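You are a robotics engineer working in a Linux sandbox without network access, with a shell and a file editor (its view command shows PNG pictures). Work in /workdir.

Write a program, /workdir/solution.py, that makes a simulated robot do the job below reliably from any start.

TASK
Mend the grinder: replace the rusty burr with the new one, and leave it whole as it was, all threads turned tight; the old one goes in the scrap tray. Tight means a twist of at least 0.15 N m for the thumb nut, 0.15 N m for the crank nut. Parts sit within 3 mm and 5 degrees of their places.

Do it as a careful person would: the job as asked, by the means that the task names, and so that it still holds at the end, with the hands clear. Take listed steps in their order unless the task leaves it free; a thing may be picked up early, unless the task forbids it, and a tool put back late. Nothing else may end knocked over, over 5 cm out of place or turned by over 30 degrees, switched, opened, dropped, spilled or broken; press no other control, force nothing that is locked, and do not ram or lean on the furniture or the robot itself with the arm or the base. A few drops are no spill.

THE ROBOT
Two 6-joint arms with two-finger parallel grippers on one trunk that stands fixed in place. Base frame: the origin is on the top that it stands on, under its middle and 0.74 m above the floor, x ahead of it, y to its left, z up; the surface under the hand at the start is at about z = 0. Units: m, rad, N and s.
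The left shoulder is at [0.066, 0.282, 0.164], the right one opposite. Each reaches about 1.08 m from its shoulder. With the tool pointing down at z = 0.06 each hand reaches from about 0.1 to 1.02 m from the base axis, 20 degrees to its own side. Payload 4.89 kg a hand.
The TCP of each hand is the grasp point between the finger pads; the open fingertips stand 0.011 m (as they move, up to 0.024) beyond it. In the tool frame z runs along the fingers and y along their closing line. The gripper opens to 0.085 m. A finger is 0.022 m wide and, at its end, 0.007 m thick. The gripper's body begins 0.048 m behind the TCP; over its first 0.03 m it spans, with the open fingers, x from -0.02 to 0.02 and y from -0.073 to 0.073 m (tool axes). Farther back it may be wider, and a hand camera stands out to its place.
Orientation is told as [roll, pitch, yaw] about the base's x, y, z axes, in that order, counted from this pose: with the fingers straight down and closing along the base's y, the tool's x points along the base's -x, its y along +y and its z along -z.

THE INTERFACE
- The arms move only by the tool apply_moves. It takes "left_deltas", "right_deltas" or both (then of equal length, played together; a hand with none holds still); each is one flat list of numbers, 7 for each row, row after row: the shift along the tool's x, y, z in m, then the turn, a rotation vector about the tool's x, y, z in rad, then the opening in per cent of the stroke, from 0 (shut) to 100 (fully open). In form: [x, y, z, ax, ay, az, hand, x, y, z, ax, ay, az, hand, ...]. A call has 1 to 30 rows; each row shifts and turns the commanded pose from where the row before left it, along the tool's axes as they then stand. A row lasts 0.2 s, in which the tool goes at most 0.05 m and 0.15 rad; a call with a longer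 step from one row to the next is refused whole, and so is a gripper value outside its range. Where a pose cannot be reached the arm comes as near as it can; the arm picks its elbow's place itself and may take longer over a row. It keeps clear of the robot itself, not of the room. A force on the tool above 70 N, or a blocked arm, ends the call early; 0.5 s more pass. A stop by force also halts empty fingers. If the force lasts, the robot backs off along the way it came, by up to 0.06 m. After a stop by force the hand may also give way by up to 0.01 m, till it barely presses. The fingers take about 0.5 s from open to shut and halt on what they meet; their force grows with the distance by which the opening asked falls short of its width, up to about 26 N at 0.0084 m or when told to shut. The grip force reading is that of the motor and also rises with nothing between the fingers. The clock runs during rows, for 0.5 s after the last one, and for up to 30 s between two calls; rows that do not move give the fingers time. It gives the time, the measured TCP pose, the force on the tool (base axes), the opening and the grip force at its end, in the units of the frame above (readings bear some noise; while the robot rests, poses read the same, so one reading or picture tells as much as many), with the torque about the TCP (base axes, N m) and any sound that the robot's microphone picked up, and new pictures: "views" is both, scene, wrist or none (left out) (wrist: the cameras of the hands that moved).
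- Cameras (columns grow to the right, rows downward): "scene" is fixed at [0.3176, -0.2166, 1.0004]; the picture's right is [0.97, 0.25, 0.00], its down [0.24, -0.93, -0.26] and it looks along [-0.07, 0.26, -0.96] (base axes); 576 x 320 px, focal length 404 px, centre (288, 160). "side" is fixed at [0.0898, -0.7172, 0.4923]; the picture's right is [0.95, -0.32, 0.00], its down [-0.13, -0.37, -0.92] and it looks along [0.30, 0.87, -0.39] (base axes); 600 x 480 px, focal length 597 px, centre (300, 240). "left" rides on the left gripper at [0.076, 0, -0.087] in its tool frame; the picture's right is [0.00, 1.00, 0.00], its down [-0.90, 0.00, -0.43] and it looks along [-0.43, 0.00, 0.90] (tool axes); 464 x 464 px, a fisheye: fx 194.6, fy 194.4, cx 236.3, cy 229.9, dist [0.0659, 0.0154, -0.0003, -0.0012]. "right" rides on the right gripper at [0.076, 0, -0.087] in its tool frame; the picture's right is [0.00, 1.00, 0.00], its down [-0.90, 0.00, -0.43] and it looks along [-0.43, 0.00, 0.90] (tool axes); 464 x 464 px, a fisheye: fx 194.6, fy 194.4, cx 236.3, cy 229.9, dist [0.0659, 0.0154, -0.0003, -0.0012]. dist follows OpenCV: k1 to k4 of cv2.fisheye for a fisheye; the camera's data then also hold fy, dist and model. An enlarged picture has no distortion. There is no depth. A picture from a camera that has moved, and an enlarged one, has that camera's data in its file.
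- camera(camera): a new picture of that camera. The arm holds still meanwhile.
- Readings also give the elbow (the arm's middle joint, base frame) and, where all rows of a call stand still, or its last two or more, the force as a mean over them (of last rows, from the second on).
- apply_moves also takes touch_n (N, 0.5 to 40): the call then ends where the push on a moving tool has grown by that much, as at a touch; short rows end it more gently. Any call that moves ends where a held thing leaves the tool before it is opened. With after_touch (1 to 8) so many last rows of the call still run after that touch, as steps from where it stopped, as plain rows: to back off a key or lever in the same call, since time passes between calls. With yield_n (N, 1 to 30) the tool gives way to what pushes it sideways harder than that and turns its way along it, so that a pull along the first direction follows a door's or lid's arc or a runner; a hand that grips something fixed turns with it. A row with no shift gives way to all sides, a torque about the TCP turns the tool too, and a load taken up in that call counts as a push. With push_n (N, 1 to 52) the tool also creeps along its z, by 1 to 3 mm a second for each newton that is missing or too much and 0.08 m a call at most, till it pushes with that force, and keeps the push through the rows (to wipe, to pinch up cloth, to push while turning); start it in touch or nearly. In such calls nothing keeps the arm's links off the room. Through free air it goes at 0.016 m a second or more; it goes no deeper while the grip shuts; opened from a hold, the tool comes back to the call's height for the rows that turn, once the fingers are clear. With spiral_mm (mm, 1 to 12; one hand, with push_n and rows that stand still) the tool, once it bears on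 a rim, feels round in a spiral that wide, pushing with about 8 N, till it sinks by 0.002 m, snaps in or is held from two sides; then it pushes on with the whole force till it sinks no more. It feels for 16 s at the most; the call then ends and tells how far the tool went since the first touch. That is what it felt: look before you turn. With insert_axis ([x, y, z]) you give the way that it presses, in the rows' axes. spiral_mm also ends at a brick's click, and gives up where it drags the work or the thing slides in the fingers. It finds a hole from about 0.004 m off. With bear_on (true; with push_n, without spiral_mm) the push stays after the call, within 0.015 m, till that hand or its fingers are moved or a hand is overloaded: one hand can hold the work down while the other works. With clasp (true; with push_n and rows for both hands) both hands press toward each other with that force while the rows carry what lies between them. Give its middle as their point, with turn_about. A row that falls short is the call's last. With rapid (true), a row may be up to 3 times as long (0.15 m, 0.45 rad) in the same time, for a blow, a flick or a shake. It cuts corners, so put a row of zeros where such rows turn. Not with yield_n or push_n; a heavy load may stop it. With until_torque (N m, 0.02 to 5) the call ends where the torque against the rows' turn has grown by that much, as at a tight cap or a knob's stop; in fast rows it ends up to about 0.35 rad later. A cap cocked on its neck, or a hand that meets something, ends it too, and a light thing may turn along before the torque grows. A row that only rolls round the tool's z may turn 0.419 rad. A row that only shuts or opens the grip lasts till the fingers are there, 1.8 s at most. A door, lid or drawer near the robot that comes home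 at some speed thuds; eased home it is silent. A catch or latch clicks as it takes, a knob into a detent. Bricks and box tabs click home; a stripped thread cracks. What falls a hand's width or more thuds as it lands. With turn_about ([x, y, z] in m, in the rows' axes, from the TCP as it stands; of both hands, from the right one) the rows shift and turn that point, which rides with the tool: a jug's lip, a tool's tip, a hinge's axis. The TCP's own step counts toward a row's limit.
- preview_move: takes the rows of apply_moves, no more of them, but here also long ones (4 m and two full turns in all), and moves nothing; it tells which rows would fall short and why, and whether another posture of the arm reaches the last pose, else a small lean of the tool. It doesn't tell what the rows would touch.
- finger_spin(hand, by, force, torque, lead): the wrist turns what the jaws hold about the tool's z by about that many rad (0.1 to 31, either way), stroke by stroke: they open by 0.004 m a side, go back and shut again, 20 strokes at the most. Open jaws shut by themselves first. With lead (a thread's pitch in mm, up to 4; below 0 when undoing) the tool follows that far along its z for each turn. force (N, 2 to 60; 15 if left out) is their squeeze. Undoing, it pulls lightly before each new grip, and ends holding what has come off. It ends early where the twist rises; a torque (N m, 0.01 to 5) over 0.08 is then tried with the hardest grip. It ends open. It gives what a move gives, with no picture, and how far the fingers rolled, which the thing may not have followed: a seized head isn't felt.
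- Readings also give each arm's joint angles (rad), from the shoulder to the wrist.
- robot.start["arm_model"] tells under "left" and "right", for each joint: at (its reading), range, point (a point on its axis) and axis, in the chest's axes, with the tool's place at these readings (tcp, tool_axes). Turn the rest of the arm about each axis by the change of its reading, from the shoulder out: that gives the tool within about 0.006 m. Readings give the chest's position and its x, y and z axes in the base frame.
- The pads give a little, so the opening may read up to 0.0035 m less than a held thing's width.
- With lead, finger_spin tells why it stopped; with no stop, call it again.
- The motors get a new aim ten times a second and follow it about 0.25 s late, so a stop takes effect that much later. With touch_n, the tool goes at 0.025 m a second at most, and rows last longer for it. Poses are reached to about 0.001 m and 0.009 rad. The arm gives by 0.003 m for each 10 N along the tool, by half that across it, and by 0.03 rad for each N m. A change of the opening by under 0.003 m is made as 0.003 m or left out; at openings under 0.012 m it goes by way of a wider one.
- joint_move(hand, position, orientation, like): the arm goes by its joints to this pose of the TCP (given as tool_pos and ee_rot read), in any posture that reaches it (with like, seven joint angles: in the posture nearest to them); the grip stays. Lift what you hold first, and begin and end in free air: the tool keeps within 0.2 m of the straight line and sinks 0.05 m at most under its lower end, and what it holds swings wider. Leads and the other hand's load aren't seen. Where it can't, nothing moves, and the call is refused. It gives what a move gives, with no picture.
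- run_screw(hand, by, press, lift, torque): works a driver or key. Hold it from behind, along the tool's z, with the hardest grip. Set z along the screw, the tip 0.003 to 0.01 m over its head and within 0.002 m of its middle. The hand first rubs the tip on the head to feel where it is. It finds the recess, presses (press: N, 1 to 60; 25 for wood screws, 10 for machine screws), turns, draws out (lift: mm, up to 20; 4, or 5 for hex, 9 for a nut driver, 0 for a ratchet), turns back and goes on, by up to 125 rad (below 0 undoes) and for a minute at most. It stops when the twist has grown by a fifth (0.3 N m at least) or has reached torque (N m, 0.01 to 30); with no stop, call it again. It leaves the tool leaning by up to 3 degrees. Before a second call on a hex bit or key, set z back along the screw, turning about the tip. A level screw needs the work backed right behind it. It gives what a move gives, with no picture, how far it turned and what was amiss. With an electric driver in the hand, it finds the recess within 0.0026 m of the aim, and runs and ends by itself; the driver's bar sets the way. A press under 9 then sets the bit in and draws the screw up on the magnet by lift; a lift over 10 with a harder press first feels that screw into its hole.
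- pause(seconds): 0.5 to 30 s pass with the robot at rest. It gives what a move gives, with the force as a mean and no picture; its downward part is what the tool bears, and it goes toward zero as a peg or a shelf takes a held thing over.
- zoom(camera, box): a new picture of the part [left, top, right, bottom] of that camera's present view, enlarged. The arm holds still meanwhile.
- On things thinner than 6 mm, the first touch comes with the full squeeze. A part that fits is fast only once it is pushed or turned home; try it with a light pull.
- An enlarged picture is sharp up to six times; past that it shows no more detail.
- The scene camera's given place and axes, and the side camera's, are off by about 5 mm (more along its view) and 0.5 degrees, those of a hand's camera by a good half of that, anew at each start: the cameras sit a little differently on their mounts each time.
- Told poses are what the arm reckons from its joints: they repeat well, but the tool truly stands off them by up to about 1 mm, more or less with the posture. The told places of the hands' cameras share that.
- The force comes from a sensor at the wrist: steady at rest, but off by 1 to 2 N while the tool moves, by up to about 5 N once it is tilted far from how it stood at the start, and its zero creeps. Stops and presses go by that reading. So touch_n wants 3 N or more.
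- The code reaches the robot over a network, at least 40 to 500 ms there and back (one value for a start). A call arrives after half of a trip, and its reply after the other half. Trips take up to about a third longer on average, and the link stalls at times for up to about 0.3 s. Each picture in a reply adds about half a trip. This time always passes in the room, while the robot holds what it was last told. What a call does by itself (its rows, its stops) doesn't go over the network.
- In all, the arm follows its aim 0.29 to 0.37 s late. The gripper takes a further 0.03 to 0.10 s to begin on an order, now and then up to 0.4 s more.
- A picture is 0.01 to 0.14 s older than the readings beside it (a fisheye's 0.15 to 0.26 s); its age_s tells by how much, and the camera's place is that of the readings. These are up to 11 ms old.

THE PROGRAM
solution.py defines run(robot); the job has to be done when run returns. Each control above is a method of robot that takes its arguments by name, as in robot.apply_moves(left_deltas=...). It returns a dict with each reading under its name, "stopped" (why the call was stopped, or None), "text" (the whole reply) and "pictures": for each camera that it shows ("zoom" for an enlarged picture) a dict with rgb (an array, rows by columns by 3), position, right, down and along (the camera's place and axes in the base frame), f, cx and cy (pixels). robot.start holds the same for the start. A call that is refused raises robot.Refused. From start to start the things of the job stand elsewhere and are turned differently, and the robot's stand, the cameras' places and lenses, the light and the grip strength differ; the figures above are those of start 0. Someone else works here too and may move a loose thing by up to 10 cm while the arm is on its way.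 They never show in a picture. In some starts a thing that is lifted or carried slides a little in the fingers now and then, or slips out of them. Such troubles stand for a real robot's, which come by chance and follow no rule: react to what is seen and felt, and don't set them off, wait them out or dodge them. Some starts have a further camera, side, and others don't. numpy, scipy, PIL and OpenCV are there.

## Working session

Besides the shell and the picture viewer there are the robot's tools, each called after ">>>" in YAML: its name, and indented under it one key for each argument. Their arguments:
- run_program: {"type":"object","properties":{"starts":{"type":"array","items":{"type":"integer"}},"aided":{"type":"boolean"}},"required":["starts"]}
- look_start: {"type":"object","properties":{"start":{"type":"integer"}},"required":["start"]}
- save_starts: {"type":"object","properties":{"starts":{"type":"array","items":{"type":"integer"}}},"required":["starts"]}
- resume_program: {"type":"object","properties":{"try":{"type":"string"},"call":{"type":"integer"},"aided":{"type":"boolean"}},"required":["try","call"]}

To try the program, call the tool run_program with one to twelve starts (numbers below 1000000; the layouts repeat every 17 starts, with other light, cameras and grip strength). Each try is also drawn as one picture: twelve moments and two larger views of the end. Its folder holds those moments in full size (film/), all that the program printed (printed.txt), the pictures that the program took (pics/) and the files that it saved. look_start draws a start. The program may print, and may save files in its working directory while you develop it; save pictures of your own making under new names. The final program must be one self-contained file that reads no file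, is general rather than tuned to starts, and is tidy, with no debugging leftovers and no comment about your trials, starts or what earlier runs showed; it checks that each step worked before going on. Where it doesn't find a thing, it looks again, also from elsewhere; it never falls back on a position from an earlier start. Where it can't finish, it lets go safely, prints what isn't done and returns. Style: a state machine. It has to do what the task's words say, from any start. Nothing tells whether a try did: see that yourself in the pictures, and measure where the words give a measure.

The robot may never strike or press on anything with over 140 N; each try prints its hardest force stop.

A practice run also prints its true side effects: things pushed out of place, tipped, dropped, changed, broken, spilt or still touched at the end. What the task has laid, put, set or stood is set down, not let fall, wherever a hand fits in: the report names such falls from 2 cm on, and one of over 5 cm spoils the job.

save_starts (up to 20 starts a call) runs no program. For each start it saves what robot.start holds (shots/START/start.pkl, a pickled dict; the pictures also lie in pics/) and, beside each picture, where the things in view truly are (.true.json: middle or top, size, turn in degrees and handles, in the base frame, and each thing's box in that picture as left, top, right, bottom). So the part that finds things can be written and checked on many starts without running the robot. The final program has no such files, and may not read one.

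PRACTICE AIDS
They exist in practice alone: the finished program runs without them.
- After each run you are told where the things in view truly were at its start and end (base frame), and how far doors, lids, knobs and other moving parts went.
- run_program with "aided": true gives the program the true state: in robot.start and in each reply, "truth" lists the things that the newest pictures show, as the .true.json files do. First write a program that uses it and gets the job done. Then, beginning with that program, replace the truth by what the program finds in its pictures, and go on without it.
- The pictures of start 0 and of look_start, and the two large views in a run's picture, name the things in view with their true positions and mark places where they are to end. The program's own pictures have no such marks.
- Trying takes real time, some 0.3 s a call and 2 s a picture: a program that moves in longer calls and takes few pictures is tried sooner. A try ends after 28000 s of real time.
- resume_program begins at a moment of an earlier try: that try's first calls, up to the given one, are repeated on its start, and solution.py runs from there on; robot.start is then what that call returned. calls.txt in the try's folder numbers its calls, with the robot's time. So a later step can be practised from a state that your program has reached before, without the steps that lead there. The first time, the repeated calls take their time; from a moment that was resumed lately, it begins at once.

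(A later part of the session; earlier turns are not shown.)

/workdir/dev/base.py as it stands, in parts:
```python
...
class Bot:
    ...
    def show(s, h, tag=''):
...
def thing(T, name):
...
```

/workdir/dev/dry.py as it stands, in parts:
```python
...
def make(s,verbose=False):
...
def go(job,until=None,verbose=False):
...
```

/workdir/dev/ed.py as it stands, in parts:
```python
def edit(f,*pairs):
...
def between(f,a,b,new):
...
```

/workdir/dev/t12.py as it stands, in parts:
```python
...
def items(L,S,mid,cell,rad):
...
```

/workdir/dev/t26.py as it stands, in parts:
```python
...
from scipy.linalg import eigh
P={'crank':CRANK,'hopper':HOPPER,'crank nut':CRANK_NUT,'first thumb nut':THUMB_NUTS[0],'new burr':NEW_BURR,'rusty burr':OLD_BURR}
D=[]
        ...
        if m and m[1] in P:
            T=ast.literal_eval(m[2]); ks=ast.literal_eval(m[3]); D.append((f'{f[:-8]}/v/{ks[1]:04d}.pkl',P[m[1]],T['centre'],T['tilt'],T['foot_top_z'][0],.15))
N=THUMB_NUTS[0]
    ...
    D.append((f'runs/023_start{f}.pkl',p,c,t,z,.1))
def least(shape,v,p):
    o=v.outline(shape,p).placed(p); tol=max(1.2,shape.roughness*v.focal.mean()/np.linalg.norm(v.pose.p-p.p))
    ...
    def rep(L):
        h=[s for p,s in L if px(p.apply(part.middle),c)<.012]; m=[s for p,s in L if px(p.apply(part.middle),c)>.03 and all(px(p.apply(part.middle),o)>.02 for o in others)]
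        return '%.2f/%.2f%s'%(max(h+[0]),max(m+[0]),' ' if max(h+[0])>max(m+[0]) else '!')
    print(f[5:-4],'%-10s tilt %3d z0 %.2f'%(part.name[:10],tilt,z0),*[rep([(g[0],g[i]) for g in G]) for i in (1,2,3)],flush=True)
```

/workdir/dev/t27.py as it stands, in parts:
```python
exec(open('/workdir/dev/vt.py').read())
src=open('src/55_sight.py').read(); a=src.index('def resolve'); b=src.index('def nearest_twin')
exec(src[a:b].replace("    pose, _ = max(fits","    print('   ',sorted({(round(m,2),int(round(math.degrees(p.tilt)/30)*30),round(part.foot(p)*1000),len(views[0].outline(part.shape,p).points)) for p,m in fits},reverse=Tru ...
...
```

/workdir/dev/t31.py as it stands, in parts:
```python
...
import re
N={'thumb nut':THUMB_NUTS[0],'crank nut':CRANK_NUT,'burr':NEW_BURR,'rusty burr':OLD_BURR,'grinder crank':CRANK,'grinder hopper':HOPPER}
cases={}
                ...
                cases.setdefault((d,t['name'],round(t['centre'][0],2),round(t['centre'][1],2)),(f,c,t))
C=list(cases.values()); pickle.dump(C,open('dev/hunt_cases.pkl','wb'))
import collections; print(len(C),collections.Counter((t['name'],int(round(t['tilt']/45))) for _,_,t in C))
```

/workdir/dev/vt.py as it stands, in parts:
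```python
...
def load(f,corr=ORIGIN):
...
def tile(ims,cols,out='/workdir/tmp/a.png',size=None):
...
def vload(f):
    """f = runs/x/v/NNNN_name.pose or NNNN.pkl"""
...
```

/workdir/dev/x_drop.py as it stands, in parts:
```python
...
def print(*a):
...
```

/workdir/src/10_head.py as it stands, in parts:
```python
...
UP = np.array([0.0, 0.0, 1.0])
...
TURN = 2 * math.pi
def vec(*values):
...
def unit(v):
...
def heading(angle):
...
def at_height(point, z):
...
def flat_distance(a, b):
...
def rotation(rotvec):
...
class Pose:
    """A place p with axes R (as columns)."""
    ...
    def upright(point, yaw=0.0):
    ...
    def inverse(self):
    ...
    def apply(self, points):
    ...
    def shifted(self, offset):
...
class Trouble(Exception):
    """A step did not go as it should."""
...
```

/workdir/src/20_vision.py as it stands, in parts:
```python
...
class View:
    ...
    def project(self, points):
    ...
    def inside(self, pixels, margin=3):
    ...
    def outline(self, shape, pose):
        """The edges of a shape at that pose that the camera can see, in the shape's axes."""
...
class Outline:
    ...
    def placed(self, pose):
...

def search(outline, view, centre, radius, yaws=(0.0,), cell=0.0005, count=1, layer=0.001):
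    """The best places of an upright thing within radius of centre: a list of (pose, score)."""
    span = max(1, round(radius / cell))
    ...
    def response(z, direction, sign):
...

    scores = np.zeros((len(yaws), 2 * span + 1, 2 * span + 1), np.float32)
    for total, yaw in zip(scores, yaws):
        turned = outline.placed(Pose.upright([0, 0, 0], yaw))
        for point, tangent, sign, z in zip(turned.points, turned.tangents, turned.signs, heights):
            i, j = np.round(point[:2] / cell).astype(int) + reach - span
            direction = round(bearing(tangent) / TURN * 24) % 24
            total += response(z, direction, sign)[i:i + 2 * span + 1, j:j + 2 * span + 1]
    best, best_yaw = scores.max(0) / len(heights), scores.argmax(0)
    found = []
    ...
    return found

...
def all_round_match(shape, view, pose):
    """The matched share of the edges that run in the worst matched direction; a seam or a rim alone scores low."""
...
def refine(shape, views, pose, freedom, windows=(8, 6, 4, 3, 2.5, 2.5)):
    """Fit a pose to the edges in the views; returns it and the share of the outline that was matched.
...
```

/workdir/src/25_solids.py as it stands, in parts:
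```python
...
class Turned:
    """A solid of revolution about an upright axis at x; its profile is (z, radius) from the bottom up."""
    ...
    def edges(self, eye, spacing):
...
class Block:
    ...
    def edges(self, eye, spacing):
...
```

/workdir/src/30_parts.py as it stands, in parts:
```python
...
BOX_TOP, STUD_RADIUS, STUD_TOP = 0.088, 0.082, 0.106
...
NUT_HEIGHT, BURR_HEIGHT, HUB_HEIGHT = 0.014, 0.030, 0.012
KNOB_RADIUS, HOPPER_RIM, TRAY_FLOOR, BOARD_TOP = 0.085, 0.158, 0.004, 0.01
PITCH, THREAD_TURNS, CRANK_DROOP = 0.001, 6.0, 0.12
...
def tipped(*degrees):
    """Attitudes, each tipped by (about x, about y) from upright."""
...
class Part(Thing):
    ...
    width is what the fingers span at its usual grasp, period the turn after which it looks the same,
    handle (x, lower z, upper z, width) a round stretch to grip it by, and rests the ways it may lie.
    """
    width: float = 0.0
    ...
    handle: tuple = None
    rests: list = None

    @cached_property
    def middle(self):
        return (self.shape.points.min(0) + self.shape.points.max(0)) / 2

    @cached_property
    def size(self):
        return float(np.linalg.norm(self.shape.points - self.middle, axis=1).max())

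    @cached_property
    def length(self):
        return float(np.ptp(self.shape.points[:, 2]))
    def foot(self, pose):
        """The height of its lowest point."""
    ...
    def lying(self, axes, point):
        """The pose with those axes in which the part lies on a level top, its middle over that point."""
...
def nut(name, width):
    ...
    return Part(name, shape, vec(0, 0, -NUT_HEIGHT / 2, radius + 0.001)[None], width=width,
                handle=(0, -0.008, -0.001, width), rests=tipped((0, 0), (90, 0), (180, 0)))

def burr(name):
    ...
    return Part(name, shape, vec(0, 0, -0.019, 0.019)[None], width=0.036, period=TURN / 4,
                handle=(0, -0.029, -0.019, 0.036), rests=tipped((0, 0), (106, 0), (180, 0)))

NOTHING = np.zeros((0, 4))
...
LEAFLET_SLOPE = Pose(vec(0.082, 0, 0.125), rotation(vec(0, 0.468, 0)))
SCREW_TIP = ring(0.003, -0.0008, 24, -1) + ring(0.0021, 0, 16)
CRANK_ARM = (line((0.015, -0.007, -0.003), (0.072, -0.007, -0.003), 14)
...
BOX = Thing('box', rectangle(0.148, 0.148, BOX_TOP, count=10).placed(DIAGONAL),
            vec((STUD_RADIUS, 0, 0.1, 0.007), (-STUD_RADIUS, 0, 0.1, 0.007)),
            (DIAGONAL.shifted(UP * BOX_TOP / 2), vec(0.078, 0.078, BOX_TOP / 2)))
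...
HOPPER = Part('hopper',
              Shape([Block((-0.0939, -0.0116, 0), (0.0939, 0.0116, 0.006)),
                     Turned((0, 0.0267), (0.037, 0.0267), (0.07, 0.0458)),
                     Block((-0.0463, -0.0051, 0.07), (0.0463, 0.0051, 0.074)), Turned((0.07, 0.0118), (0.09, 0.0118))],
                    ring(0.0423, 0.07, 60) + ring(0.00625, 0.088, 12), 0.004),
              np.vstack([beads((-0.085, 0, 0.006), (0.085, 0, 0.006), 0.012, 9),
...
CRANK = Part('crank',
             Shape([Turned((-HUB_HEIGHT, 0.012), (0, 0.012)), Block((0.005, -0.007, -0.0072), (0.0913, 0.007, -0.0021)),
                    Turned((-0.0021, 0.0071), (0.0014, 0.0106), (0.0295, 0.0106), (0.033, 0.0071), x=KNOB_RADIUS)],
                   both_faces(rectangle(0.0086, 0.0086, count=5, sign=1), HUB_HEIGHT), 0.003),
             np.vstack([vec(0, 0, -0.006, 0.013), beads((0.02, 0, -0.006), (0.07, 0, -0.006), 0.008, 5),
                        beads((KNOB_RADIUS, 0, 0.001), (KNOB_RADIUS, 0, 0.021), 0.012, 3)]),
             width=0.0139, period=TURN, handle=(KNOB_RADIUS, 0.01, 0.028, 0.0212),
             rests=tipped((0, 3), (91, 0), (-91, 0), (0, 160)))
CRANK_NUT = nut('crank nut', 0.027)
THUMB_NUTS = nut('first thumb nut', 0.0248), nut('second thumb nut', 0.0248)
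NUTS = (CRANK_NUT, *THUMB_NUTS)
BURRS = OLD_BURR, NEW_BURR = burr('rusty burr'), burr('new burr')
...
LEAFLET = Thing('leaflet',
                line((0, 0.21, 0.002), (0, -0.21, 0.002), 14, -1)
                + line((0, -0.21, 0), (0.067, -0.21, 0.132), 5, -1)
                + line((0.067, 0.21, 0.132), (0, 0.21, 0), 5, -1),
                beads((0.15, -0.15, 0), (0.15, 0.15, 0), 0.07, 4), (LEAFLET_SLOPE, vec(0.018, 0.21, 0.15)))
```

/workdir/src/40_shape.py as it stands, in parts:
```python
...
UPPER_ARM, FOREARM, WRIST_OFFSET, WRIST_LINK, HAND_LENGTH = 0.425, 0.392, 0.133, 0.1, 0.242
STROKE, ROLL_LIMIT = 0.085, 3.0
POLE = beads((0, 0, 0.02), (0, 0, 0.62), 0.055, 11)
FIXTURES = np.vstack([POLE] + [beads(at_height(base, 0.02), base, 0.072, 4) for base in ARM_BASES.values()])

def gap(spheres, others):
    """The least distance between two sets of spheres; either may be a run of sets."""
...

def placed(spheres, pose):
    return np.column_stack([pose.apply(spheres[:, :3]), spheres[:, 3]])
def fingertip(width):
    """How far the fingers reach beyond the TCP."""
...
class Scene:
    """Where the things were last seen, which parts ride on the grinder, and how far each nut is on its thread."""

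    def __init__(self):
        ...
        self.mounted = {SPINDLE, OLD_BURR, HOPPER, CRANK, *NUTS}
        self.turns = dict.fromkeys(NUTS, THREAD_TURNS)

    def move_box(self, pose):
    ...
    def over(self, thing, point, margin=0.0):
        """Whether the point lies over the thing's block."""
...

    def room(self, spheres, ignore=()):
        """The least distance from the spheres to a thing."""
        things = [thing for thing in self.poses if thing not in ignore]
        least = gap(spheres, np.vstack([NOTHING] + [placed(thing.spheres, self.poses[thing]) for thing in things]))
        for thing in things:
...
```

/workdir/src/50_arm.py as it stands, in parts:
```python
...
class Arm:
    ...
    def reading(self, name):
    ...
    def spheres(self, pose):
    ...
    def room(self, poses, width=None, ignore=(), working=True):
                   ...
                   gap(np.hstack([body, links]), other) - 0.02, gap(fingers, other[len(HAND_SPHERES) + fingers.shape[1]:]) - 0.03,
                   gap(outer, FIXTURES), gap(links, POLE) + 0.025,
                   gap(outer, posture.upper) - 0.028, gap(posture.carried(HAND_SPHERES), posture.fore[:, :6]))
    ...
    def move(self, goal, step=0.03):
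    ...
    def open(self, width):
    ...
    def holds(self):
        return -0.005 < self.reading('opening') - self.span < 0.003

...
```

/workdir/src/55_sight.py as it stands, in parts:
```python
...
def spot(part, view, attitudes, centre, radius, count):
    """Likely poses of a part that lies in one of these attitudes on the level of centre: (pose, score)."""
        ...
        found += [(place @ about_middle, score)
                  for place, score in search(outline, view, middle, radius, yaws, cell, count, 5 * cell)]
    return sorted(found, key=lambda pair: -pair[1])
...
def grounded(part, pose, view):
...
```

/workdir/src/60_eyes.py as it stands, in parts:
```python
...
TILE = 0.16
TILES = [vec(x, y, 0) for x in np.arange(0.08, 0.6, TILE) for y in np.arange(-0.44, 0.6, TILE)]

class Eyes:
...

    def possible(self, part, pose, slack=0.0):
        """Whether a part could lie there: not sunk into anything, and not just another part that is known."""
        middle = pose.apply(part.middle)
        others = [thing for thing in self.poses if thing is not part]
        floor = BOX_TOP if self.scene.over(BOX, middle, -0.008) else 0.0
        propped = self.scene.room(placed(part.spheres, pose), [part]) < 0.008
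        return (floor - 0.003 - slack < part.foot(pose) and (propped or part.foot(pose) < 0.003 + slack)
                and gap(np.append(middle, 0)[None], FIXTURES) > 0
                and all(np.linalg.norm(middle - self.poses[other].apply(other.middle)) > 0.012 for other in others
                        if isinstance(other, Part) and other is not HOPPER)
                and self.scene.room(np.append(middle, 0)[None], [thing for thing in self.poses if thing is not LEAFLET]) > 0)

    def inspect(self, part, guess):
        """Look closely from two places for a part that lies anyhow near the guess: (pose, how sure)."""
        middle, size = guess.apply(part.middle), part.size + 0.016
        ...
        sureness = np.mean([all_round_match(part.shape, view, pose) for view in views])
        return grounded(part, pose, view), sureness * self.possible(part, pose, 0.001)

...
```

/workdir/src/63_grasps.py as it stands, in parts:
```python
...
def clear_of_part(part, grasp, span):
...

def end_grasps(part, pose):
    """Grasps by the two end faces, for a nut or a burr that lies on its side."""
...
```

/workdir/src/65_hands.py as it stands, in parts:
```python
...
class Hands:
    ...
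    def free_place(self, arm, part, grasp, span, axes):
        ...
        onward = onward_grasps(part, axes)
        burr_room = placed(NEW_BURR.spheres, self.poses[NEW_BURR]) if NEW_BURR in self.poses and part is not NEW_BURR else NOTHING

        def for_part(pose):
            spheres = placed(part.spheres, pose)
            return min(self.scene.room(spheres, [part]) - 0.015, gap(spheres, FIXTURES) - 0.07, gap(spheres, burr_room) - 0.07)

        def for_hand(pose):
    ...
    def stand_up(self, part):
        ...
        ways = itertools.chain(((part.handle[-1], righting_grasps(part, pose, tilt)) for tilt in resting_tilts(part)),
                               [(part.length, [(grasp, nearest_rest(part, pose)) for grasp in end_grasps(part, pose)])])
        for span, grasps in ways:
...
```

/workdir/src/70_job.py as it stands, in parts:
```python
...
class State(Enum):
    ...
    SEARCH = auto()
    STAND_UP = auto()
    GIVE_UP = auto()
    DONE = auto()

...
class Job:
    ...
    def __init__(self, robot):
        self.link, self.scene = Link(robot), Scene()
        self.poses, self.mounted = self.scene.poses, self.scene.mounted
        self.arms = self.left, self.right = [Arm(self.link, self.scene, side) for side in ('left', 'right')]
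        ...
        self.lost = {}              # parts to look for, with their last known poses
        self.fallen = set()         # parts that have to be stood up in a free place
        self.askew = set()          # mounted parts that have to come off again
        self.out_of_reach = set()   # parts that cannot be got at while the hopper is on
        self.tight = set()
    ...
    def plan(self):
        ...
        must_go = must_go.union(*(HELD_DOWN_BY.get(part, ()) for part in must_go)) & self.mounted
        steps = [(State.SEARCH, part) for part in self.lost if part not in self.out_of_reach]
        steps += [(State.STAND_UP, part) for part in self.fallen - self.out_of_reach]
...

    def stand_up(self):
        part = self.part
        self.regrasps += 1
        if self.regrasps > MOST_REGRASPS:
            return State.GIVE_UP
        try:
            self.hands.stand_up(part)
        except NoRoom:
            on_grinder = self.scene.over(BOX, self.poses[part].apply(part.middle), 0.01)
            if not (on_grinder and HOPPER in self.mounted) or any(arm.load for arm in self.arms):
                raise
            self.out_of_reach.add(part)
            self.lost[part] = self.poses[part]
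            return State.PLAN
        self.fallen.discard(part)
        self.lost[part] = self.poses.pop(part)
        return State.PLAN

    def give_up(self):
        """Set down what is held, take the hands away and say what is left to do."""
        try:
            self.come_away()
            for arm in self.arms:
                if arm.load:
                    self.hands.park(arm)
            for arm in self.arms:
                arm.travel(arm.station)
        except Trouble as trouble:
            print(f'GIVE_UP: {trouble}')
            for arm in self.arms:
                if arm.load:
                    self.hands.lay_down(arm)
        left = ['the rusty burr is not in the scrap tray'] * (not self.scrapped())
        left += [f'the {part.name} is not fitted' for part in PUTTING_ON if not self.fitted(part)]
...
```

```bash
cd /workdir && cp -r src src_v3 && python3 - <<'E'
exec(open('dev/ed.py').read())
edit('src/20_vision.py',
('def search(outline, view, centre, radius, yaws=(0.0,), cell=0.0005, count=1, layer=0.001):\n    """The best places of an upright thing within radius of centre: a list of (pose, score)."""',
 'def search(outline, view, centre, radius, yaws=(0.0,), cell=0.0005, count=1, layer=0.001, all_round=False):\n    """The best places of an upright thing within radius of centre: a list of (pose, score).\n\n    With all_round, both its lengthwise and its crosswise edges have to show.\n    """'),
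('''    scores = np.zeros((len(yaws), 2 * span + 1, 2 * span + 1), np.float32)
    for total, yaw in zip(scores, yaws):
        turned = outline.placed(Pose.upright([0, 0, 0], yaw))
        for point, tangent, sign, z in zip(turned.points, turned.tangents, turned.signs, heights):''',
'''    crosswise = all_round & (np.abs(outline.tangents[:, 1]) > np.abs(outline.tangents[:, 0]))
    _, groups, sizes = np.unique(crosswise, return_inverse=True, return_counts=True)
    totals = np.zeros((len(yaws), len(sizes), 2 * span + 1, 2 * span + 1), np.float32)
    for total, yaw in zip(totals, yaws):
        turned = outline.placed(Pose.upright([0, 0, 0], yaw))
        for point, tangent, sign, z, group in zip(turned.points, turned.tangents, turned.signs, heights, groups):'''),
('            total += response(','            total[group] += response('),
('    best, best_yaw = scores.max(0) / len(heights), scores.argmax(0)','    scores = (totals.prod(1) / sizes.prod()) ** (1 / len(sizes))\n    best, best_yaw = scores.max(0), scores.argmax(0)'))
edit('src/55_sight.py',('radius, yaws, cell, count, 5 * cell)]','radius, yaws, cell, count, 5 * cell, AR)]'))
E
cat > dev/t32.py <<'E'
A=__import__('sys').argv
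exec(open('/workdir/dev/t26.py').read().split('def least')[0])
NN={'thumb nut':THUMB_NUTS[0],'crank nut':CRANK_NUT,'burr':NEW_BURR,'rusty burr':OLD_BURR,'grinder crank':CRANK,'grinder hopper':HOPPER}
D=[(f,p,c,t,z,R,at_height(vec(*c)+vec(.03,.02,0),0)) for f,p,c,t,z,R in D]
k=0
for f,c,t in pickle.load(open('dev/hunt_cases.pkl','rb')):
    k+=1
    if t['tilt']>60 or k%9==0: D.append((f,NN[t['name']],t['centre'],t['tilt'],t['foot_top_z'][0],.096,c))
for n in (1608,1931): D.append((f'runs/029_start42/v/{n}.pkl',THUMB_NUTS[0],(.209,.579,.013),90,0,.096,vec(.24,.52,0)))
for f,part,c,tilt,z0,R,cen in D[int(A[1])::2]:
    v=vload(f); c=vec(*c)
    if not v.inside(v.project(c),15): continue
    others=[vec(*t['centre']) for t in (v.truth or []) if 'centre' in t and ('nut' in t['name'] or 'burr' in t['name']) and flat_distance(t['centre'],c)>.01]
    def px(a,b): return np.linalg.norm(v.project(a)-v.project(b))/v.focal[0]*.3
    def rep(L):
        h=[s for p,s in L if px(p.apply(part.middle),c)<.012]; m=[s for p,s in L if px(p.apply(part.middle),c)>.03 and all(px(p.apply(part.middle),o)>.02 for o in others)]
        return '%.2f/%.2f%s'%(max(h+[0]),max(m+[0]),' ' if max(h+[0])>max(m+[0]) else '!')
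    out=[]
    for AR in (False,True):
        F=[x for lev in {0,.088 if z0>.06 else .01 if z0>.008 else 0} for x in spot(part,v,part.rests+tipped((25,0))*(part not in (CRANK,HOPPER)),at_height(cen,lev),R,6)]
        G=[refine(part.shape,[v],p,(.002,.002,.002,.08,.08,.08))[0] for p,s in F]
        out+=[rep(F),rep([(p,all_round_match(part.shape,v,p)) for p in G]),'|']
    print(f[5:-4].replace('_start','.').replace('/v/','.'),'%-9s t%3d z%.2f'%(part.name[-9:],tilt,z0),*out,flush=True)
E
export OMP_NUM_THREADS=1; (timeout 560 python3 dev/t32.py 0 > tmp/o0.txt 2>&1 & timeout 560 python3 dev/t32.py 1 > tmp/o1.txt 2>&1; wait); sort -k2,3 tmp/o0.txt tmp/o1.txt
```

```text
019.1.0300 crank     t  3 z0.08 0.69/0.57  0.92/0.52  | 0.65/0.48  0.92/0.61  |
019.12.0307 crank     t  3 z-0.00 0.61/0.56  0.86/0.46  | 0.60/0.46  0.86/0.44  |
019.14.0307 crank     t 91 z-0.00 0.52/0.51  0.73/0.65  | 0.46/0.48! 0.73/0.63  |
019.16.0312 crank     t 91 z-0.00 0.00/0.59! 0.00/0.53! | 0.50/0.46  0.76/0.61  |
019.4.0316 crank     t 91 z-0.00 0.55/0.58! 0.74/0.45  | 0.50/0.45  0.74/0.53  |
019.5.0321 crank     t 78 z-0.00 0.51/0.59! 0.48/0.70! | 0.41/0.57! 0.46/0.68! |
029.28.0547 crank     t  3 z-0.00 0.56/0.57! 0.75/0.45  | 0.51/0.50  0.74/0.46  |
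029.38.0209 crank     t 91 z-0.00 0.55/0.58! 0.71/0.45  | 0.52/0.48  0.56/0.50  |
029.42.1795 crank     t119 z-0.02 0.60/0.56  0.40/0.58! | 0.56/0.52  0.44/0.58! |
019.1.0271 crank nut t 68 z0.12 0.55/0.62! 0.64/0.70! | 0.50/0.47  0.70/0.54  |
019.12.0277 crank nut t  0 z0.00 0.60/0.56  0.65/0.50  | 0.59/0.37  0.71/0.49  |
019.14.0274 crank nut t180 z0.00 0.52/0.45  0.88/0.43  | 0.52/0.37  0.88/0.48  |
019.16.0277 crank nut t 63 z0.12 0.47/0.52! 0.59/0.55  | 0.47/0.42  0.61/0.44  |
019.4.0282 crank nut t  0 z0.00 0.47/0.52! 0.73/0.56  | 0.47/0.40  0.73/0.56  |
019.5.0285 crank nut t  0 z0.00 0.54/0.60! 0.89/0.48  | 0.54/0.41  0.89/0.49  |
023.18.1134 crank nut t180 z0.00 0.68/0.54  0.86/0.49  | 0.68/0.42  0.86/0.48  |
023.18.1134 crank nut t180 z0.00 0.69/0.57  0.87/0.51  | 0.69/0.39  0.87/0.53  |
023.6.1082 crank nut t  0 z0.00 0.62/0.54  0.65/0.47  | 0.62/0.46  0.65/0.44  |
024.18.1107 crank nut t 90 z-0.01 0.61/0.57  0.76/0.56  | 0.55/0.41  0.76/0.56  |
024.28.0864 crank nut t  0 z0.00 0.65/0.59  0.74/0.49  | 0.65/0.45  0.74/0.51  |
029.42.0751 crank nut t  0 z0.00 0.55/0.61! 0.72/0.66  | 0.55/0.53  0.72/0.66  |
019.10.0662 hopper    t 67 z-0.02 0.70/0.50  0.80/0.41  | 0.65/0.38  0.80/0.40  |
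019.12.0705 hopper    t  0 z0.09 0.61/0.43  0.75/0.38  | 0.59/0.41  0.75/0.38  |
019.16.0700 hopper    t 75 z-0.03 0.63/0.50  0.90/0.36  | 0.60/0.48  0.90/0.34  |
019.4.0743 hopper    t  0 z0.09 0.59/0.42  0.83/0.38  | 0.57/0.39  0.83/0.40  |
019.5.0714 hopper    t 75 z-0.03 0.71/0.47  0.82/0.40  | 0.63/0.42  0.82/0.40  |
024.18.0599 hopper    t  0 z0.00 0.67/0.42  0.87/0.40  | 0.67/0.41  0.87/0.38  |
024.31.0617 hopper    t 75 z-0.03 0.59/0.40  0.90/0.36  | 0.58/0.37  0.86/0.38  |
029.34.0470 hopper    t 75 z-0.03 0.72/0.45  0.64/0.27  | 0.64/0.37  0.64/0.27  |
029.36.0749 hopper    t 75 z-0.02 0.66/0.40  0.66/0.22  | 0.59/0.34  0.66/0.23  |
029.42.0832 hopper    t 75 z-0.03 0.71/0.42  0.71/0.33  | 0.67/0.36  0.71/0.28  |
029.42.2208 hopper    t  0 z0.00 0.56/0.40  0.64/0.25  | 0.56/0.36  0.64/0.25  |
023.17.0070 new burr  t 21 z-0.00 0.69/0.40  0.81/0.47  | 0.69/0.42  0.81/0.47  |
023.2.0754 new burr  t  0 z0.00 0.72/0.39  0.75/0.31  | 0.73/0.36  0.75/0.36  |
023.2.0803 new burr  t106 z-0.01 0.59/0.46  0.87/0.41  | 0.65/0.41  0.87/0.41  |
023.2.0803 new burr  t106 z0.00 0.60/0.44  0.87/0.41  | 0.66/0.41  0.87/0.41  |
024.43.0071 new burr  t  0 z0.01 0.69/0.42  0.79/0.38  | 0.69/0.39  0.79/0.39  |
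029.36.0692 new burr  t  0 z0.00 0.69/0.40  0.76/0.31  | 0.69/0.41  0.76/0.33  |
029.37.0635 new burr  t106 z-0.01 0.50/0.54! 0.34/0.54! | 0.41/0.53! 0.51/0.55! |
019.12.0552 thumb nut t180 z0.00 0.52/0.66! 0.73/0.60  | 0.52/0.65! 0.73/0.59  |
019.14.0545 thumb nut t  0 z0.00 0.63/0.51  0.87/0.68  | 0.63/0.42  0.87/0.68  |
019.4.0566 thumb nut t  0 z0.00 0.56/0.52  0.81/0.49  | 0.56/0.46  0.81/0.52  |
019.5.0559 thumb nut t 90 z0.00 0.44/0.59! 0.55/0.61! | 0.52/0.46  0.96/0.69  |
023.12.0622 thumb nut t180 z0.00 0.71/0.54  0.82/0.40  | 0.71/0.42  0.82/0.48  |
023.12.0718 thumb nut t 90 z-0.00 0.57/0.46  0.86/0.27  | 0.56/0.27  0.86/0.29  |
023.12.0718 thumb nut t 90 z0.00 0.56/0.43  0.85/0.26  | 0.56/0.27  0.84/0.26  |
023.2.0308 thumb nut t 24 z0.10 0.71/0.58  0.64/0.62  | 0.71/0.44  0.64/0.54  |
023.2.0323 thumb nut t 24 z0.10 0.72/0.64  0.63/0.62  | 0.72/0.64  0.63/0.62  |
023.2.0670 thumb nut t  0 z0.00 0.76/0.57  0.93/0.35  | 0.76/0.43  0.93/0.44  |
029.42.1311 thumb nut t 90 z-0.01 0.39/0.59! 0.32/0.39! | 0.43/0.40  0.77/0.39  |
029.42.1608 thumb nut t 90 z0.00 0.40/0.59! 0.39/0.38  | 0.43/0.38  0.82/0.35  |
029.42.1931 thumb nut t 90 z0.00 0.40/0.58! 0.37/0.35  | 0.42/0.41  0.79/0.30  |
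019.10.0702 usty burr t106 z-0.01 0.55/0.47  0.71/0.52  | 0.61/0.42  0.71/0.54  |
019.16.0740 usty burr t  0 z0.00 0.83/0.46  1.00/0.51  | 0.83/0.45  1.00/0.52  |
019.5.0751 usty burr t  0 z0.00 0.74/0.43  0.96/0.58  | 0.74/0.44  0.96/0.58  |
029.28.0550 usty burr t106 z-0.01 0.51/0.43  0.58/0.44  | 0.49/0.42  0.58/0.44  |
```

```bash
cd /workdir; grep -n "held hopper" runs/029_start28/log.txt | head -1 | cut -c1-60; awk '$1>=470 && $1<=492 && $2=="pause"' runs/029_start28/trace.txt | cut -c1-130; sed -n 1,153p src/10_head.py | grep -E "^def |^class |^[A-Z_, ]+ =|^import|^from"; sed -n 1,14p src/10_head.py
```

```text
55:[488 930s] held hopper m=0.78 [ 398.1 -124.9   62.5] yaw 
470 pause {'seconds': 0.5} t=901.2 l [0.1975, 0.054, 0.1998] [0.0, -0.005, -1.922] F[-0.3, -0.8, -0.2] T[0.13, -0.05, 0.01] w0.038
472 pause {'seconds': 0.5} t=903.4 l [0.1985, 0.0533, 0.1999] [0.002, 0.004, -1.922] F[-0.4, -0.9, -0.5] T[0.13, -0.07, 0.02] w0.0
476 pause {'seconds': 0.5} t=908.1 l [0.1989, 0.0537, 0.1841] [0.0, -0.005, -1.913] F[-0.6, -0.9, 0.0] T[0.12, -0.08, 0.02] w0.038
478 pause {'seconds': 0.5} t=910.4 l [0.1988, 0.0536, 0.1841] [0.002, 0.003, -1.922] F[-0.2, -1.0, -0.2] T[0.15, -0.03, 0.03] w0.0
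480 pause {'seconds': 0.5} t=912.5 l [0.1986, 0.0538, 0.184] [0.0, -0.005, -1.913] F[0.0, -0.7, 0.0] T[0.12, 0.0, 0.02] w0.0386 q-
487 pause {'seconds': 0.5} t=929.7 l [0.3981, -0.1257, 0.1138] [0.002, 0.01, -1.403] F[-0.1, -0.7, -3.8] T[0.11, -0.02, 0.03] w0.0
490 pause {'seconds': 0.5} t=932.4 l [0.3992, -0.126, 0.1034] [0.001, 0.011, -1.412] F[-0.6, -0.7, -4.1] T[0.1, -0.11, 0.01] w0.02
492 pause {'seconds': 0.5} t=934.6 l [0.3991, -0.126, 0.1034] [0.001, 0.011, -1.412] F[-0.3, -0.8, -4.3] T[0.12, -0.05, 0.01] w0.0
import copy
import itertools
import math
from dataclasses import dataclass
from enum import Enum, auto
from functools import cached_property, partial
import cv2
import numpy as np
from scipy.optimize import least_squares
from scipy.spatial.transform import Rotation
UP = np.array([0.0, 0.0, 1.0])
TOOL_DOWN = np.diag([-1.0, 1.0, -1.0])
TURN = 2 * math.pi
def vec(*values):
def unit(v):
def heading(angle):
def bearing(v):
def at_height(point, z):
def flat_distance(a, b):
def wrap(angle, period=TURN):
def turns(period, count):
def around(middle, reach, count):
def rotation(rotvec):
def rotvec_of(matrix):
def swing(a, b):
def tool_axes(yaw, pitch=0.0):
class Pose:
ORIGIN = Pose.upright([0, 0, 0])
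def tool_pose(point, yaw, pitch=0.0):
def tool_yaw(pose):
def glide(start, goal, step=0.04, turn_step=0.14, whole_turns=0):
class Trouble(Exception):
class NoRoom(Trouble):
"""Mend the coffee grinder: swap the rusty burr for the new one and rebuild the grinder.

The job is a state machine (class Job). Every part is found with the hand cameras by
fitting its edges, is measured again in the fingers before it is put on, and every
step is checked by sight or by feel before the next begins.
"""
import copy
import itertools
import math
from dataclasses import dataclass
from enum import Enum, auto
from functools import cached_property, partial

import cv2
```

```bash
cd /workdir && python3 - <<'E'
exec(open('dev/ed.py').read())
edit('src/55_sight.py',('5 * cell, AR)]','5 * cell, all_round=True)]'))
edit('src/30_parts.py',
('''    handle (x, lower z, upper z, width) a round stretch to grip it by, and rests the ways it may lie.
    """''','''    handle (x, lower z, upper z, width) a round stretch to grip it by, pinches (x, z, closing axis, width)
    further places to grip it, and rests the ways it may lie.
    """'''),
('    rests: list = None\n','    pinches: list = ()\n    rests: list = ()\n'),
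('''    @cached_property
    def length(self):
        return float(np.ptp(self.shape.points[:, 2]))
''','''    @cached_property
    def core(self):
        x, lower, upper, _ = self.handle
        return vec(x, 0, (lower + upper) / 2)

    def fills(self, pose, points):
        """Whether any of the points is inside it; the hopper's funnel is hollow."""
        local = pose.inverse().apply(points)
        return any(solid.holds(local).any() for solid in self.shape.solids if solid is not FUNNEL)
'''),
('''                handle=(0, -0.008, -0.001, width), rests=tipped((0, 0), (90, 0), (180, 0)))''',
 '''                handle=(0, -0.008, -0.001, width), pinches=[(0, -NUT_HEIGHT / 2, 2, NUT_HEIGHT)],
                rests=tipped((0, 0), (90, 0), (180, 0)))'''),
('''                handle=(0, -0.029, -0.019, 0.036), rests=tipped((0, 0), (106, 0), (180, 0)))''',
 '''                handle=(0, -0.029, -0.019, 0.036), pinches=[(0, -BURR_HEIGHT / 2, 2, BURR_HEIGHT)],
                rests=tipped((0, 0), (106, 0), (180, 0)))'''),
('SCREW_TIP = ','FUNNEL = Turned((0.037, 0.0267), (0.07, 0.0458))\nSCREW_TIP = '),
('''                     Turned((0, 0.0267), (0.037, 0.0267), (0.07, 0.0458)),
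''','''                     FUNNEL,
'''),
('FUNNEL = Turned((0.037','FUNNEL = Turned((0, 0.0267), (0.037'),
('''0.006)),
                     FUNNEL,''','0.006)), FUNNEL,'),
('''handle=(KNOB_RADIUS, 0.01, 0.028, 0.0212),
''','''handle=(KNOB_RADIUS, 0.01, 0.028, 0.0212),
             pinches=[(x, -0.0046, *way) for x in (0.045, 0.028) for way in ((1, 0.0139), (2, 0.0051))]
             + [(0, -HUB_HEIGHT / 2, 2, HUB_HEIGHT)],
'''))
edit('src/40_shape.py',
('''def placed(spheres, pose):''','''def gap_to_chairs(spheres):
    """Chair backs stand up beyond the table's right and far edges."""
    x, y, z, radius = np.moveaxis(spheres, -1, 0)
    inside = np.maximum(np.minimum(TABLE_FAR - x, y - TABLE_RIGHT), 0)
    return float((np.hypot(inside, np.maximum(z - CHAIR_TOP, 0)) - radius).min())


def placed(spheres, pose):'''),
('STROKE, ROLL_LIMIT = 0.085, 3.0\n','STROKE, ROLL_LIMIT = 0.085, 3.0\nTABLE_RIGHT, TABLE_FAR, CHAIR_TOP = -0.45, 0.74, 0.13\n'))
edit('src/50_arm.py',
('gap(outer, FIXTURES), gap(links, POLE) + 0.025,','gap(outer, FIXTURES), gap(links, POLE) + 0.025, gap_to_chairs(np.hstack([outer, posture.fore])),'),
("return -0.005 < self.reading('opening') - self.span < 0.003","return max(self.span - 0.005, 0.001) < self.reading('opening') < self.span + 0.003"))
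between('src/60_eyes.py','    def possible(','    def inspect(','''    def possible(self, part, pose, slack=0.0):
        """Whether a part could lie there: not sunk into anything, and not just some of another part that is known."""
        middle = pose.apply(part.middle)
        dot, core = np.append(middle, 0)[None], pose.apply(part.core) + np.outer(around(0, 0.003, 3), UP)
        others = [thing for thing in self.poses if isinstance(thing, Part) and thing is not part]
        floor = BOX_TOP if self.scene.over(BOX, middle, -0.008) else 0.0
        propped = self.scene.room(placed(part.spheres, pose), [part]) < 0.008
        return (floor - 0.003 - slack < part.foot(pose) and (propped or part.foot(pose) < 0.003 + slack)
                and min(gap(dot, FIXTURES), gap_to_chairs(dot), self.scene.room(dot, set(self.poses) - {LEAFLET})) > 0
                and not any(other.fills(self.poses[other], core) for other in others)
                and all(math.dist(middle, self.poses[other].apply(other.middle)) > 0.012 for other in others
                        if not {part, other} & {CRANK, HOPPER}))

''')
edit('src/60_eyes.py',
('''        return grounded(part, pose, view), sureness * self.possible(part, pose, 0.001)''',
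 '''        return grounded(part, pose, view), sureness * self.possible(part, pose, 0.07 * part.size)'''),
('np.arange(-0.44, 0.6, TILE)','np.arange(-0.36, 0.7, TILE)'))
s=open('src/63_grasps.py').read(); s=s[:s.index('def end_grasps')]+'''def pinch_grasps(part, pose, pinch):
    """Grasps at one of the part's pinches, by which it can be carried as it lies: (grasp, its new axes)."""
    x, z, axis, span = pinch
    across = pose.R[:, axis]
    if abs(across[2]) > 0.5:
        return []
    down, grasps = unit(across * across[2] - UP), []
    for pitch, side in itertools.product(sorted(around(0, 0.9, 7), key=abs), (1, -1)):
        closing, fingers = side * across, rotation(across * pitch) @ down
        place = pose.apply((x, 0, z)) - fingers * (fingertip(span) - 0.007)
        grasps.append(pose.inverse() @ Pose(place, np.column_stack([np.cross(closing, fingers), closing, fingers])))
    return [(grasp, nearest_rest(part, pose)) for grasp in grasps if clear_of_part(part, grasp, span)]
'''
open('src/63_grasps.py','w').write(s)
edit('src/65_hands.py',
('''                               [(part.length, [(grasp, nearest_rest(part, pose)) for grasp in end_grasps(part, pose)])])''',
 '''                               ((pinch[-1], pinch_grasps(part, pose, pinch)) for pinch in part.pinches))'''),
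('''        burr_room = placed(NEW_BURR.spheres, self.poses[NEW_BURR]) if NEW_BURR in self.poses and part is not NEW_BURR else NOTHING
''','''        berths = {NEW_BURR: 0.07, **dict.fromkeys(self.scene.fallen, BERTH)}
'''),
('''            return min(self.scene.room(spheres, [part]) - 0.015, gap(spheres, FIXTURES) - 0.07, gap(spheres, burr_room) - 0.07)''',
 '''            return min(self.scene.room(spheres, [part]) - 0.015, gap(spheres, FIXTURES) - 0.07,
                       *(gap(spheres, self.scene.spheres(other)) - berths[other] for other in set(berths) - {part}))'''))
edit('src/40_shape.py',
('''        self.turns = dict.fromkeys(NUTS, THREAD_TURNS)
''','''        self.fallen = set()
        self.turns = dict.fromkeys(NUTS, THREAD_TURNS)
'''),
('''"""Where the things were last seen, which parts ride on the grinder, and how far each nut is on its thread."""''',
 '''"""Where the things were last seen, which parts ride on the grinder or lie badly, and how far the nuts are on."""'''),
('''    def room(self, spheres, ignore=()):''','''    def spheres(self, thing):
        return placed(thing.spheres, self.poses[thing]) if thing in self.poses else NOTHING

    def neighbours(self, part):
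        """The loose parts that lie near a part, the nearest first."""
        loose = {NEW_BURR, HOPPER, CRANK, *NUTS} - self.mounted - {part}
        gaps = {other: gap(self.spheres(part), self.spheres(other)) for other in loose}
        return sorted((other for other in loose if gaps[other] < BERTH), key=gaps.get)

    def room(self, spheres, ignore=()):'''),
('[placed(thing.spheres, self.poses[thing]) for thing in things]','[self.spheres(thing) for thing in things]'),
('TABLE_RIGHT, TABLE_FAR','BERTH = 0.12\nTABLE_RIGHT, TABLE_FAR'))
edit('src/70_job.py',
('self.poses, self.mounted = self.scene.poses, self.scene.mounted','self.poses, self.mounted, self.fallen = self.scene.poses, self.scene.mounted, self.scene.fallen'),
('        self.fallen = set()         # parts that have to be stood up in a free place\n',''),
('for part in self.lost if part not in','for part in reversed(self.lost) if part not in'),
('    STAND_UP = auto()\n','    STAND_UP = auto()\n    MAKE_ROOM = auto()\n'))
between('src/70_job.py','    def stand_up(self):','    def give_up(','''    def stand_up(self):
        self.regrasps += 1
        if self.regrasps > MOST_REGRASPS:
            return State.GIVE_UP
        return State.PLAN if self.shift(self.hands.stand_up) else State.MAKE_ROOM

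    def make_room(self):
        """For a part that cannot be gripped: take the hopper off, or move a neighbour away, or push it clear."""
        stuck = self.part
        if HOPPER in self.mounted and self.scene.over(BOX, self.poses[stuck].apply(stuck.middle), 0.01):
            self.out_of_reach.add(stuck)
            self.lost[stuck] = self.poses[stuck]
            return State.PLAN
        for self.part in self.scene.neighbours(stuck):
            if self.shift(self.hands.stand_up):
                self.lost[stuck] = self.poses[stuck]
                return State.PLAN
        self.part = stuck
        raise Trouble(f'there is no way to take up the {stuck.name}')

    def shift(self, move):
        """Move the part in that way, after which it has to be looked at again; false if there is no room for that."""
        try:
            move(self.part)
        except NoRoom:
            if any(arm.load for arm in self.arms):
                raise
            return False
        self.fallen.discard(self.part)
        self.lost[self.part] = self.poses.pop(self.part)
        return True

''')
E
cat > dev/mc.py <<'E'
"""Monte Carlo of drops in the dry run: usage mc.py seed count [part] [v]; stops once the part is back in order"""
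import sys; A=sys.argv; sys.argv=['x']; exec(open('/workdir/dev/dry.py').read().split("if __name__")[0])
import io,contextlib
PARTS=[CRANK_NUT,CRANK,THUMB_NUTS[0],THUMB_NUTS[1],HOPPER,OLD_BURR,NEW_BURR]
def trial(seed,verbose=False):
    rng=np.random.default_rng(seed); s=int(rng.integers(17)); part=PARTS[rng.integers(7)] if len(A)<4 or A[3]=='v' else PARTS[int(A[3])]; nth=0 if part in BURRS else int(rng.integers(2))
    job=make(s); st=dict(n=0,info=None,log=[]); sd,ins=job.hands.set_down,job.hands.insert; rb=job.link.robot
    def free(pose):
        pts=pose.apply(part.shape.points)[::3]; pts=np.column_stack([pts,np.zeros(len(pts))])
        return job.scene.room(pts,[part])>-.0005 and gap(pts,FIXTURES)>-.005
    def drop(arm,to):
        if arm.load is not part: return
        st['n']+=1
        if st['n']==nth+2 and not st['info']: return
        if st['n']!=nth+1: st['done']=st['info'] and job.state not in (State.STAND_UP,State.MAKE_ROOM); return
        mid=job.poses[part].p+(to.p-job.poses[part].p)*rng.random()**2
        for _ in range(200):
            xy=at_height(mid+rng.normal(0,.06,3),0); k=rng.integers(len(part.rests)); onbox=job.scene.over(BOX,xy,-.02)
            pose=part.lying(rotation(UP*rng.uniform(0,TURN))@part.rests[k],at_height(xy,BOX_TOP*onbox))
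            if free(pose): break
        if not onbox and rng.random()<.5:
            d=heading(rng.uniform(0,TURN))*.003
            for _ in range(40 if part in NUTS else 20):
                if free(pose.shifted(d)) and pose.p[0]>.03: pose=pose.shifted(d)
        job.true[part]=pose; st['info']='%s %d at %s tilt %.0f'%(part.name[-9:],nth,pose.apply(part.middle).round(3),math.degrees(pose.tilt)); arm.load=None
        raise Trouble('dropped')
    job.hands.set_down=lambda arm,pose:(drop(arm,pose),sd(arm,pose))[1]
    job.hands.insert=lambda arm,seat,e:(drop(arm,seat),ins(arm,seat,e))[1]
    out=io.StringIO(); t=time.time()
    def until(job):
        if job.state in (State.STAND_UP,State.MAKE_ROOM): st['log'].append(job.state.name[0])
        return st.get('done') or len(job.troubles)>4
    with contextlib.redirect_stdout(sys.stdout if verbose else out):
        try: go(job,until,verbose=verbose)
        except Exception: print(traceback.format_exc())
    L=out.getvalue().split('\n'); ok='The grinder is mended.' in L or st.get('done')
    print(seed,'L%d'%s,'OK ' if ok else 'BAD',st['info'],''.join(st['log']),'tr',len(job.troubles),'%.0fs'%(time.time()-t),'' if ok and len(job.troubles)<2 else list(dict.fromkeys(l[:70] for l in L[1:] if l and 'Not done' not in l))[:3] if 'Traceback' not in out.getvalue() else L[-6:],flush=True)
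    return job
if __name__=='__main__':
    for seed in (map(int,A[1].split(',')) if ',' in A[1] else range(int(A[1]),int(A[1])+int(A[2]))): trial(seed,A[-1]=='v')
E
export OMP_NUM_THREADS=1; (timeout 570 python3 dev/mc.py 100 50 > tmp/o0.txt 2>&1 & timeout 570 python3 dev/mc.py 200 50 > tmp/o1.txt 2>&1; wait); cat tmp/o0.txt tmp/o1.txt | wc -l; grep -hE "BAD| [SM]*M[SM]* tr|Error|tr [2-9]" tmp/o0.txt tmp/o1.txt | cut -c1-220; tail -3 tmp/o0.txt
```

```text
59
103 L9 OK  thumb nut 0 at [ 0.24  -0.045  0.007] tilt 0 S tr 2 9s ['FIT_THUMB_NUT: there is no way to grip the first thumb nut']
105 L4 OK  hopper 1 at [ 0.37  -0.088  0.045] tilt 150 S tr 2 16s ['STAND_UP: the left arm finds no free way']
109 L9 BAD thumb nut 0 at [0.157 0.255 0.007] tilt 180 SMSMSMSMSM tr 5 21s ['MAKE_ROOM: there is no way to take up the second thumb nut']
112 L3 OK  crank nut 1 at [ 0.308 -0.006  0.095] tilt 0 SM tr 1 12s 
113 L4 OK  crank nut 1 at [0.251 0.201 0.007] tilt 0 S tr 2 10s ['START_CRANK_NUT: there is no way to grip the crank nut']
127 L8 OK  crank nut 1 at [0.238 0.149 0.007] tilt 0 S tr 2 9s ['START_CRANK_NUT: there is no way to grip the crank nut']
128 L12 OK  hopper 1 at [0.419 0.004 0.045] tilt 150 SS tr 2 8s ['STAND_UP: the left arm finds no free way']
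130 L12 OK  thumb nut 0 at [0.178 0.177 0.095] tilt 0 SM tr 1 8s 
133 L8 BAD new burr 0 at [0.131 0.154 0.015] tilt 106 SMSMSMSM tr 5 8s ['MAKE_ROOM: there is no way to take up the new burr']
135 L8 OK  thumb nut 1 at [0.094 0.231 0.007] tilt 0 S tr 2 12s ['FIT_THUMB_NUT: there is no way to grip the second thumb nut']
147 L0 OK  new burr 0 at [0.439 0.187 0.015] tilt 106 SMS tr 1 13s 
148 L1 BAD hopper 0 at [0.337 0.172 0.045] tilt 150 SMSMSMSMSMSM tr 5 24s ['MAKE_ROOM: there is no way to take up the hopper']
200 L0 BAD hopper 0 at [0.205 0.239 0.045] tilt 150 SMSMSMSM tr 5 8s ['MAKE_ROOM: there is no way to take up the hopper']
206 L9 BAD new burr 0 at [0.102 0.345 0.015] tilt 0 SMSMSM tr 5 17s ['PUT_ON: there is no way to grip the new burr', 'MAKE_ROOM: there is no way to take up the new burr']
147 L0 OK  new burr 0 at [0.439 0.187 0.015] tilt 106 SMS tr 1 13s 
148 L1 BAD hopper 0 at [0.337 0.172 0.045] tilt 150 SMSMSMSMSMSM tr 5 24s ['MAKE_ROOM: there is no way to take up the hopper']
149 L5 OK  crank nut 1 at [0.545 0.302 0.007] tilt 180 SS tr 1 9s 
```

```bash
cd /workdir && cat > dev/mcplot.py <<'E'
import sys; S=sys.argv[1]; sys.argv=['x','0','0']+sys.argv[2:]; exec(open('/workdir/dev/mc.py').read().split("if __name__=='__main__':\n    for seed")[0])
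import signal
def alarm(*a): raise KeyboardInterrupt
signal.signal(signal.SIGALRM,alarm)
def plot(job,label):
    im=np.full((440,330,3),255,np.uint8); P=lambda p:(int(20+p[0]*500),int(240-p[1]*500))
    for s in FIXTURES: cv2.circle(im,P(s),int(s[3]*500),(90,90,90),1)
    for t,p in job.poses.items():
        col=(255,0,0) if t is job.part else (0,0,255) if isinstance(t,Part) else (0,120,0)
        for s in placed(t.spheres,p): cv2.circle(im,P(s),int(s[3]*500),col,1)
        if t.block:
            m,h=t.block; C=(p@m).apply(np.array(list(itertools.product(*zip(-h,h)))))
            cv2.polylines(im,[cv2.convexHull(np.array([P(c) for c in C]))],True,col,1)
    cv2.putText(im,label,(3,14),0,0.5,(0,0,0)); return im
ims=[]; _make=make
def make(s):
    global J; J=_make(s); return J
for seed in map(int,S.split(',')):
    signal.alarm(70)
    try: trial(seed)
    except KeyboardInterrupt: print(seed,'slow',J.state,J.part.name,J.poses[J.part].p,J.poses[J.part].tilt,[l.split(', in ')[-1] for l in traceback.format_exc().split('\n') if ', in ' in l][:12])
    signal.alarm(0); ims.append(plot(J,str(seed)))
tile(ims,4)
E
OMP_NUM_THREADS=1 python3 dev/mcplot.py 109,133,148,200,206,209 | cut -c1-250
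```

```text
109 L9 BAD thumb nut 0 at [0.157 0.255 0.007] tilt 180 SMSMSMSMSM tr 5 23s ['MAKE_ROOM: there is no way to take up the second thumb nut']
133 L8 BAD new burr 0 at [0.131 0.154 0.015] tilt 106 SMSMSMSM tr 5 11s ['MAKE_ROOM: there is no way to take up the new burr']
148 L1 BAD hopper 0 at [0.337 0.172 0.045] tilt 150 SMSMSMSMSMSM tr 5 28s ['MAKE_ROOM: there is no way to take up the hopper']
200 L0 BAD hopper 0 at [0.205 0.239 0.045] tilt 150 SMSMSMSM tr 5 8s ['MAKE_ROOM: there is no way to take up the hopper']
206 L9 BAD new burr 0 at [0.102 0.345 0.015] tilt 0 SMSMSM tr 5 12s ['PUT_ON: there is no way to grip the new burr', 'MAKE_ROOM: there is no way to take up the new burr']
209 slow State.STAND_UP crank [ 0.2829 -0.0592  0.0625] 2.7925268031909263 ['<module>', 'trial', 'go', 'step', 'stand_up', 'shift', 'stand_up', 'free_place', 'choose', 'for_fitting', 'plan', '<lambda>']
```

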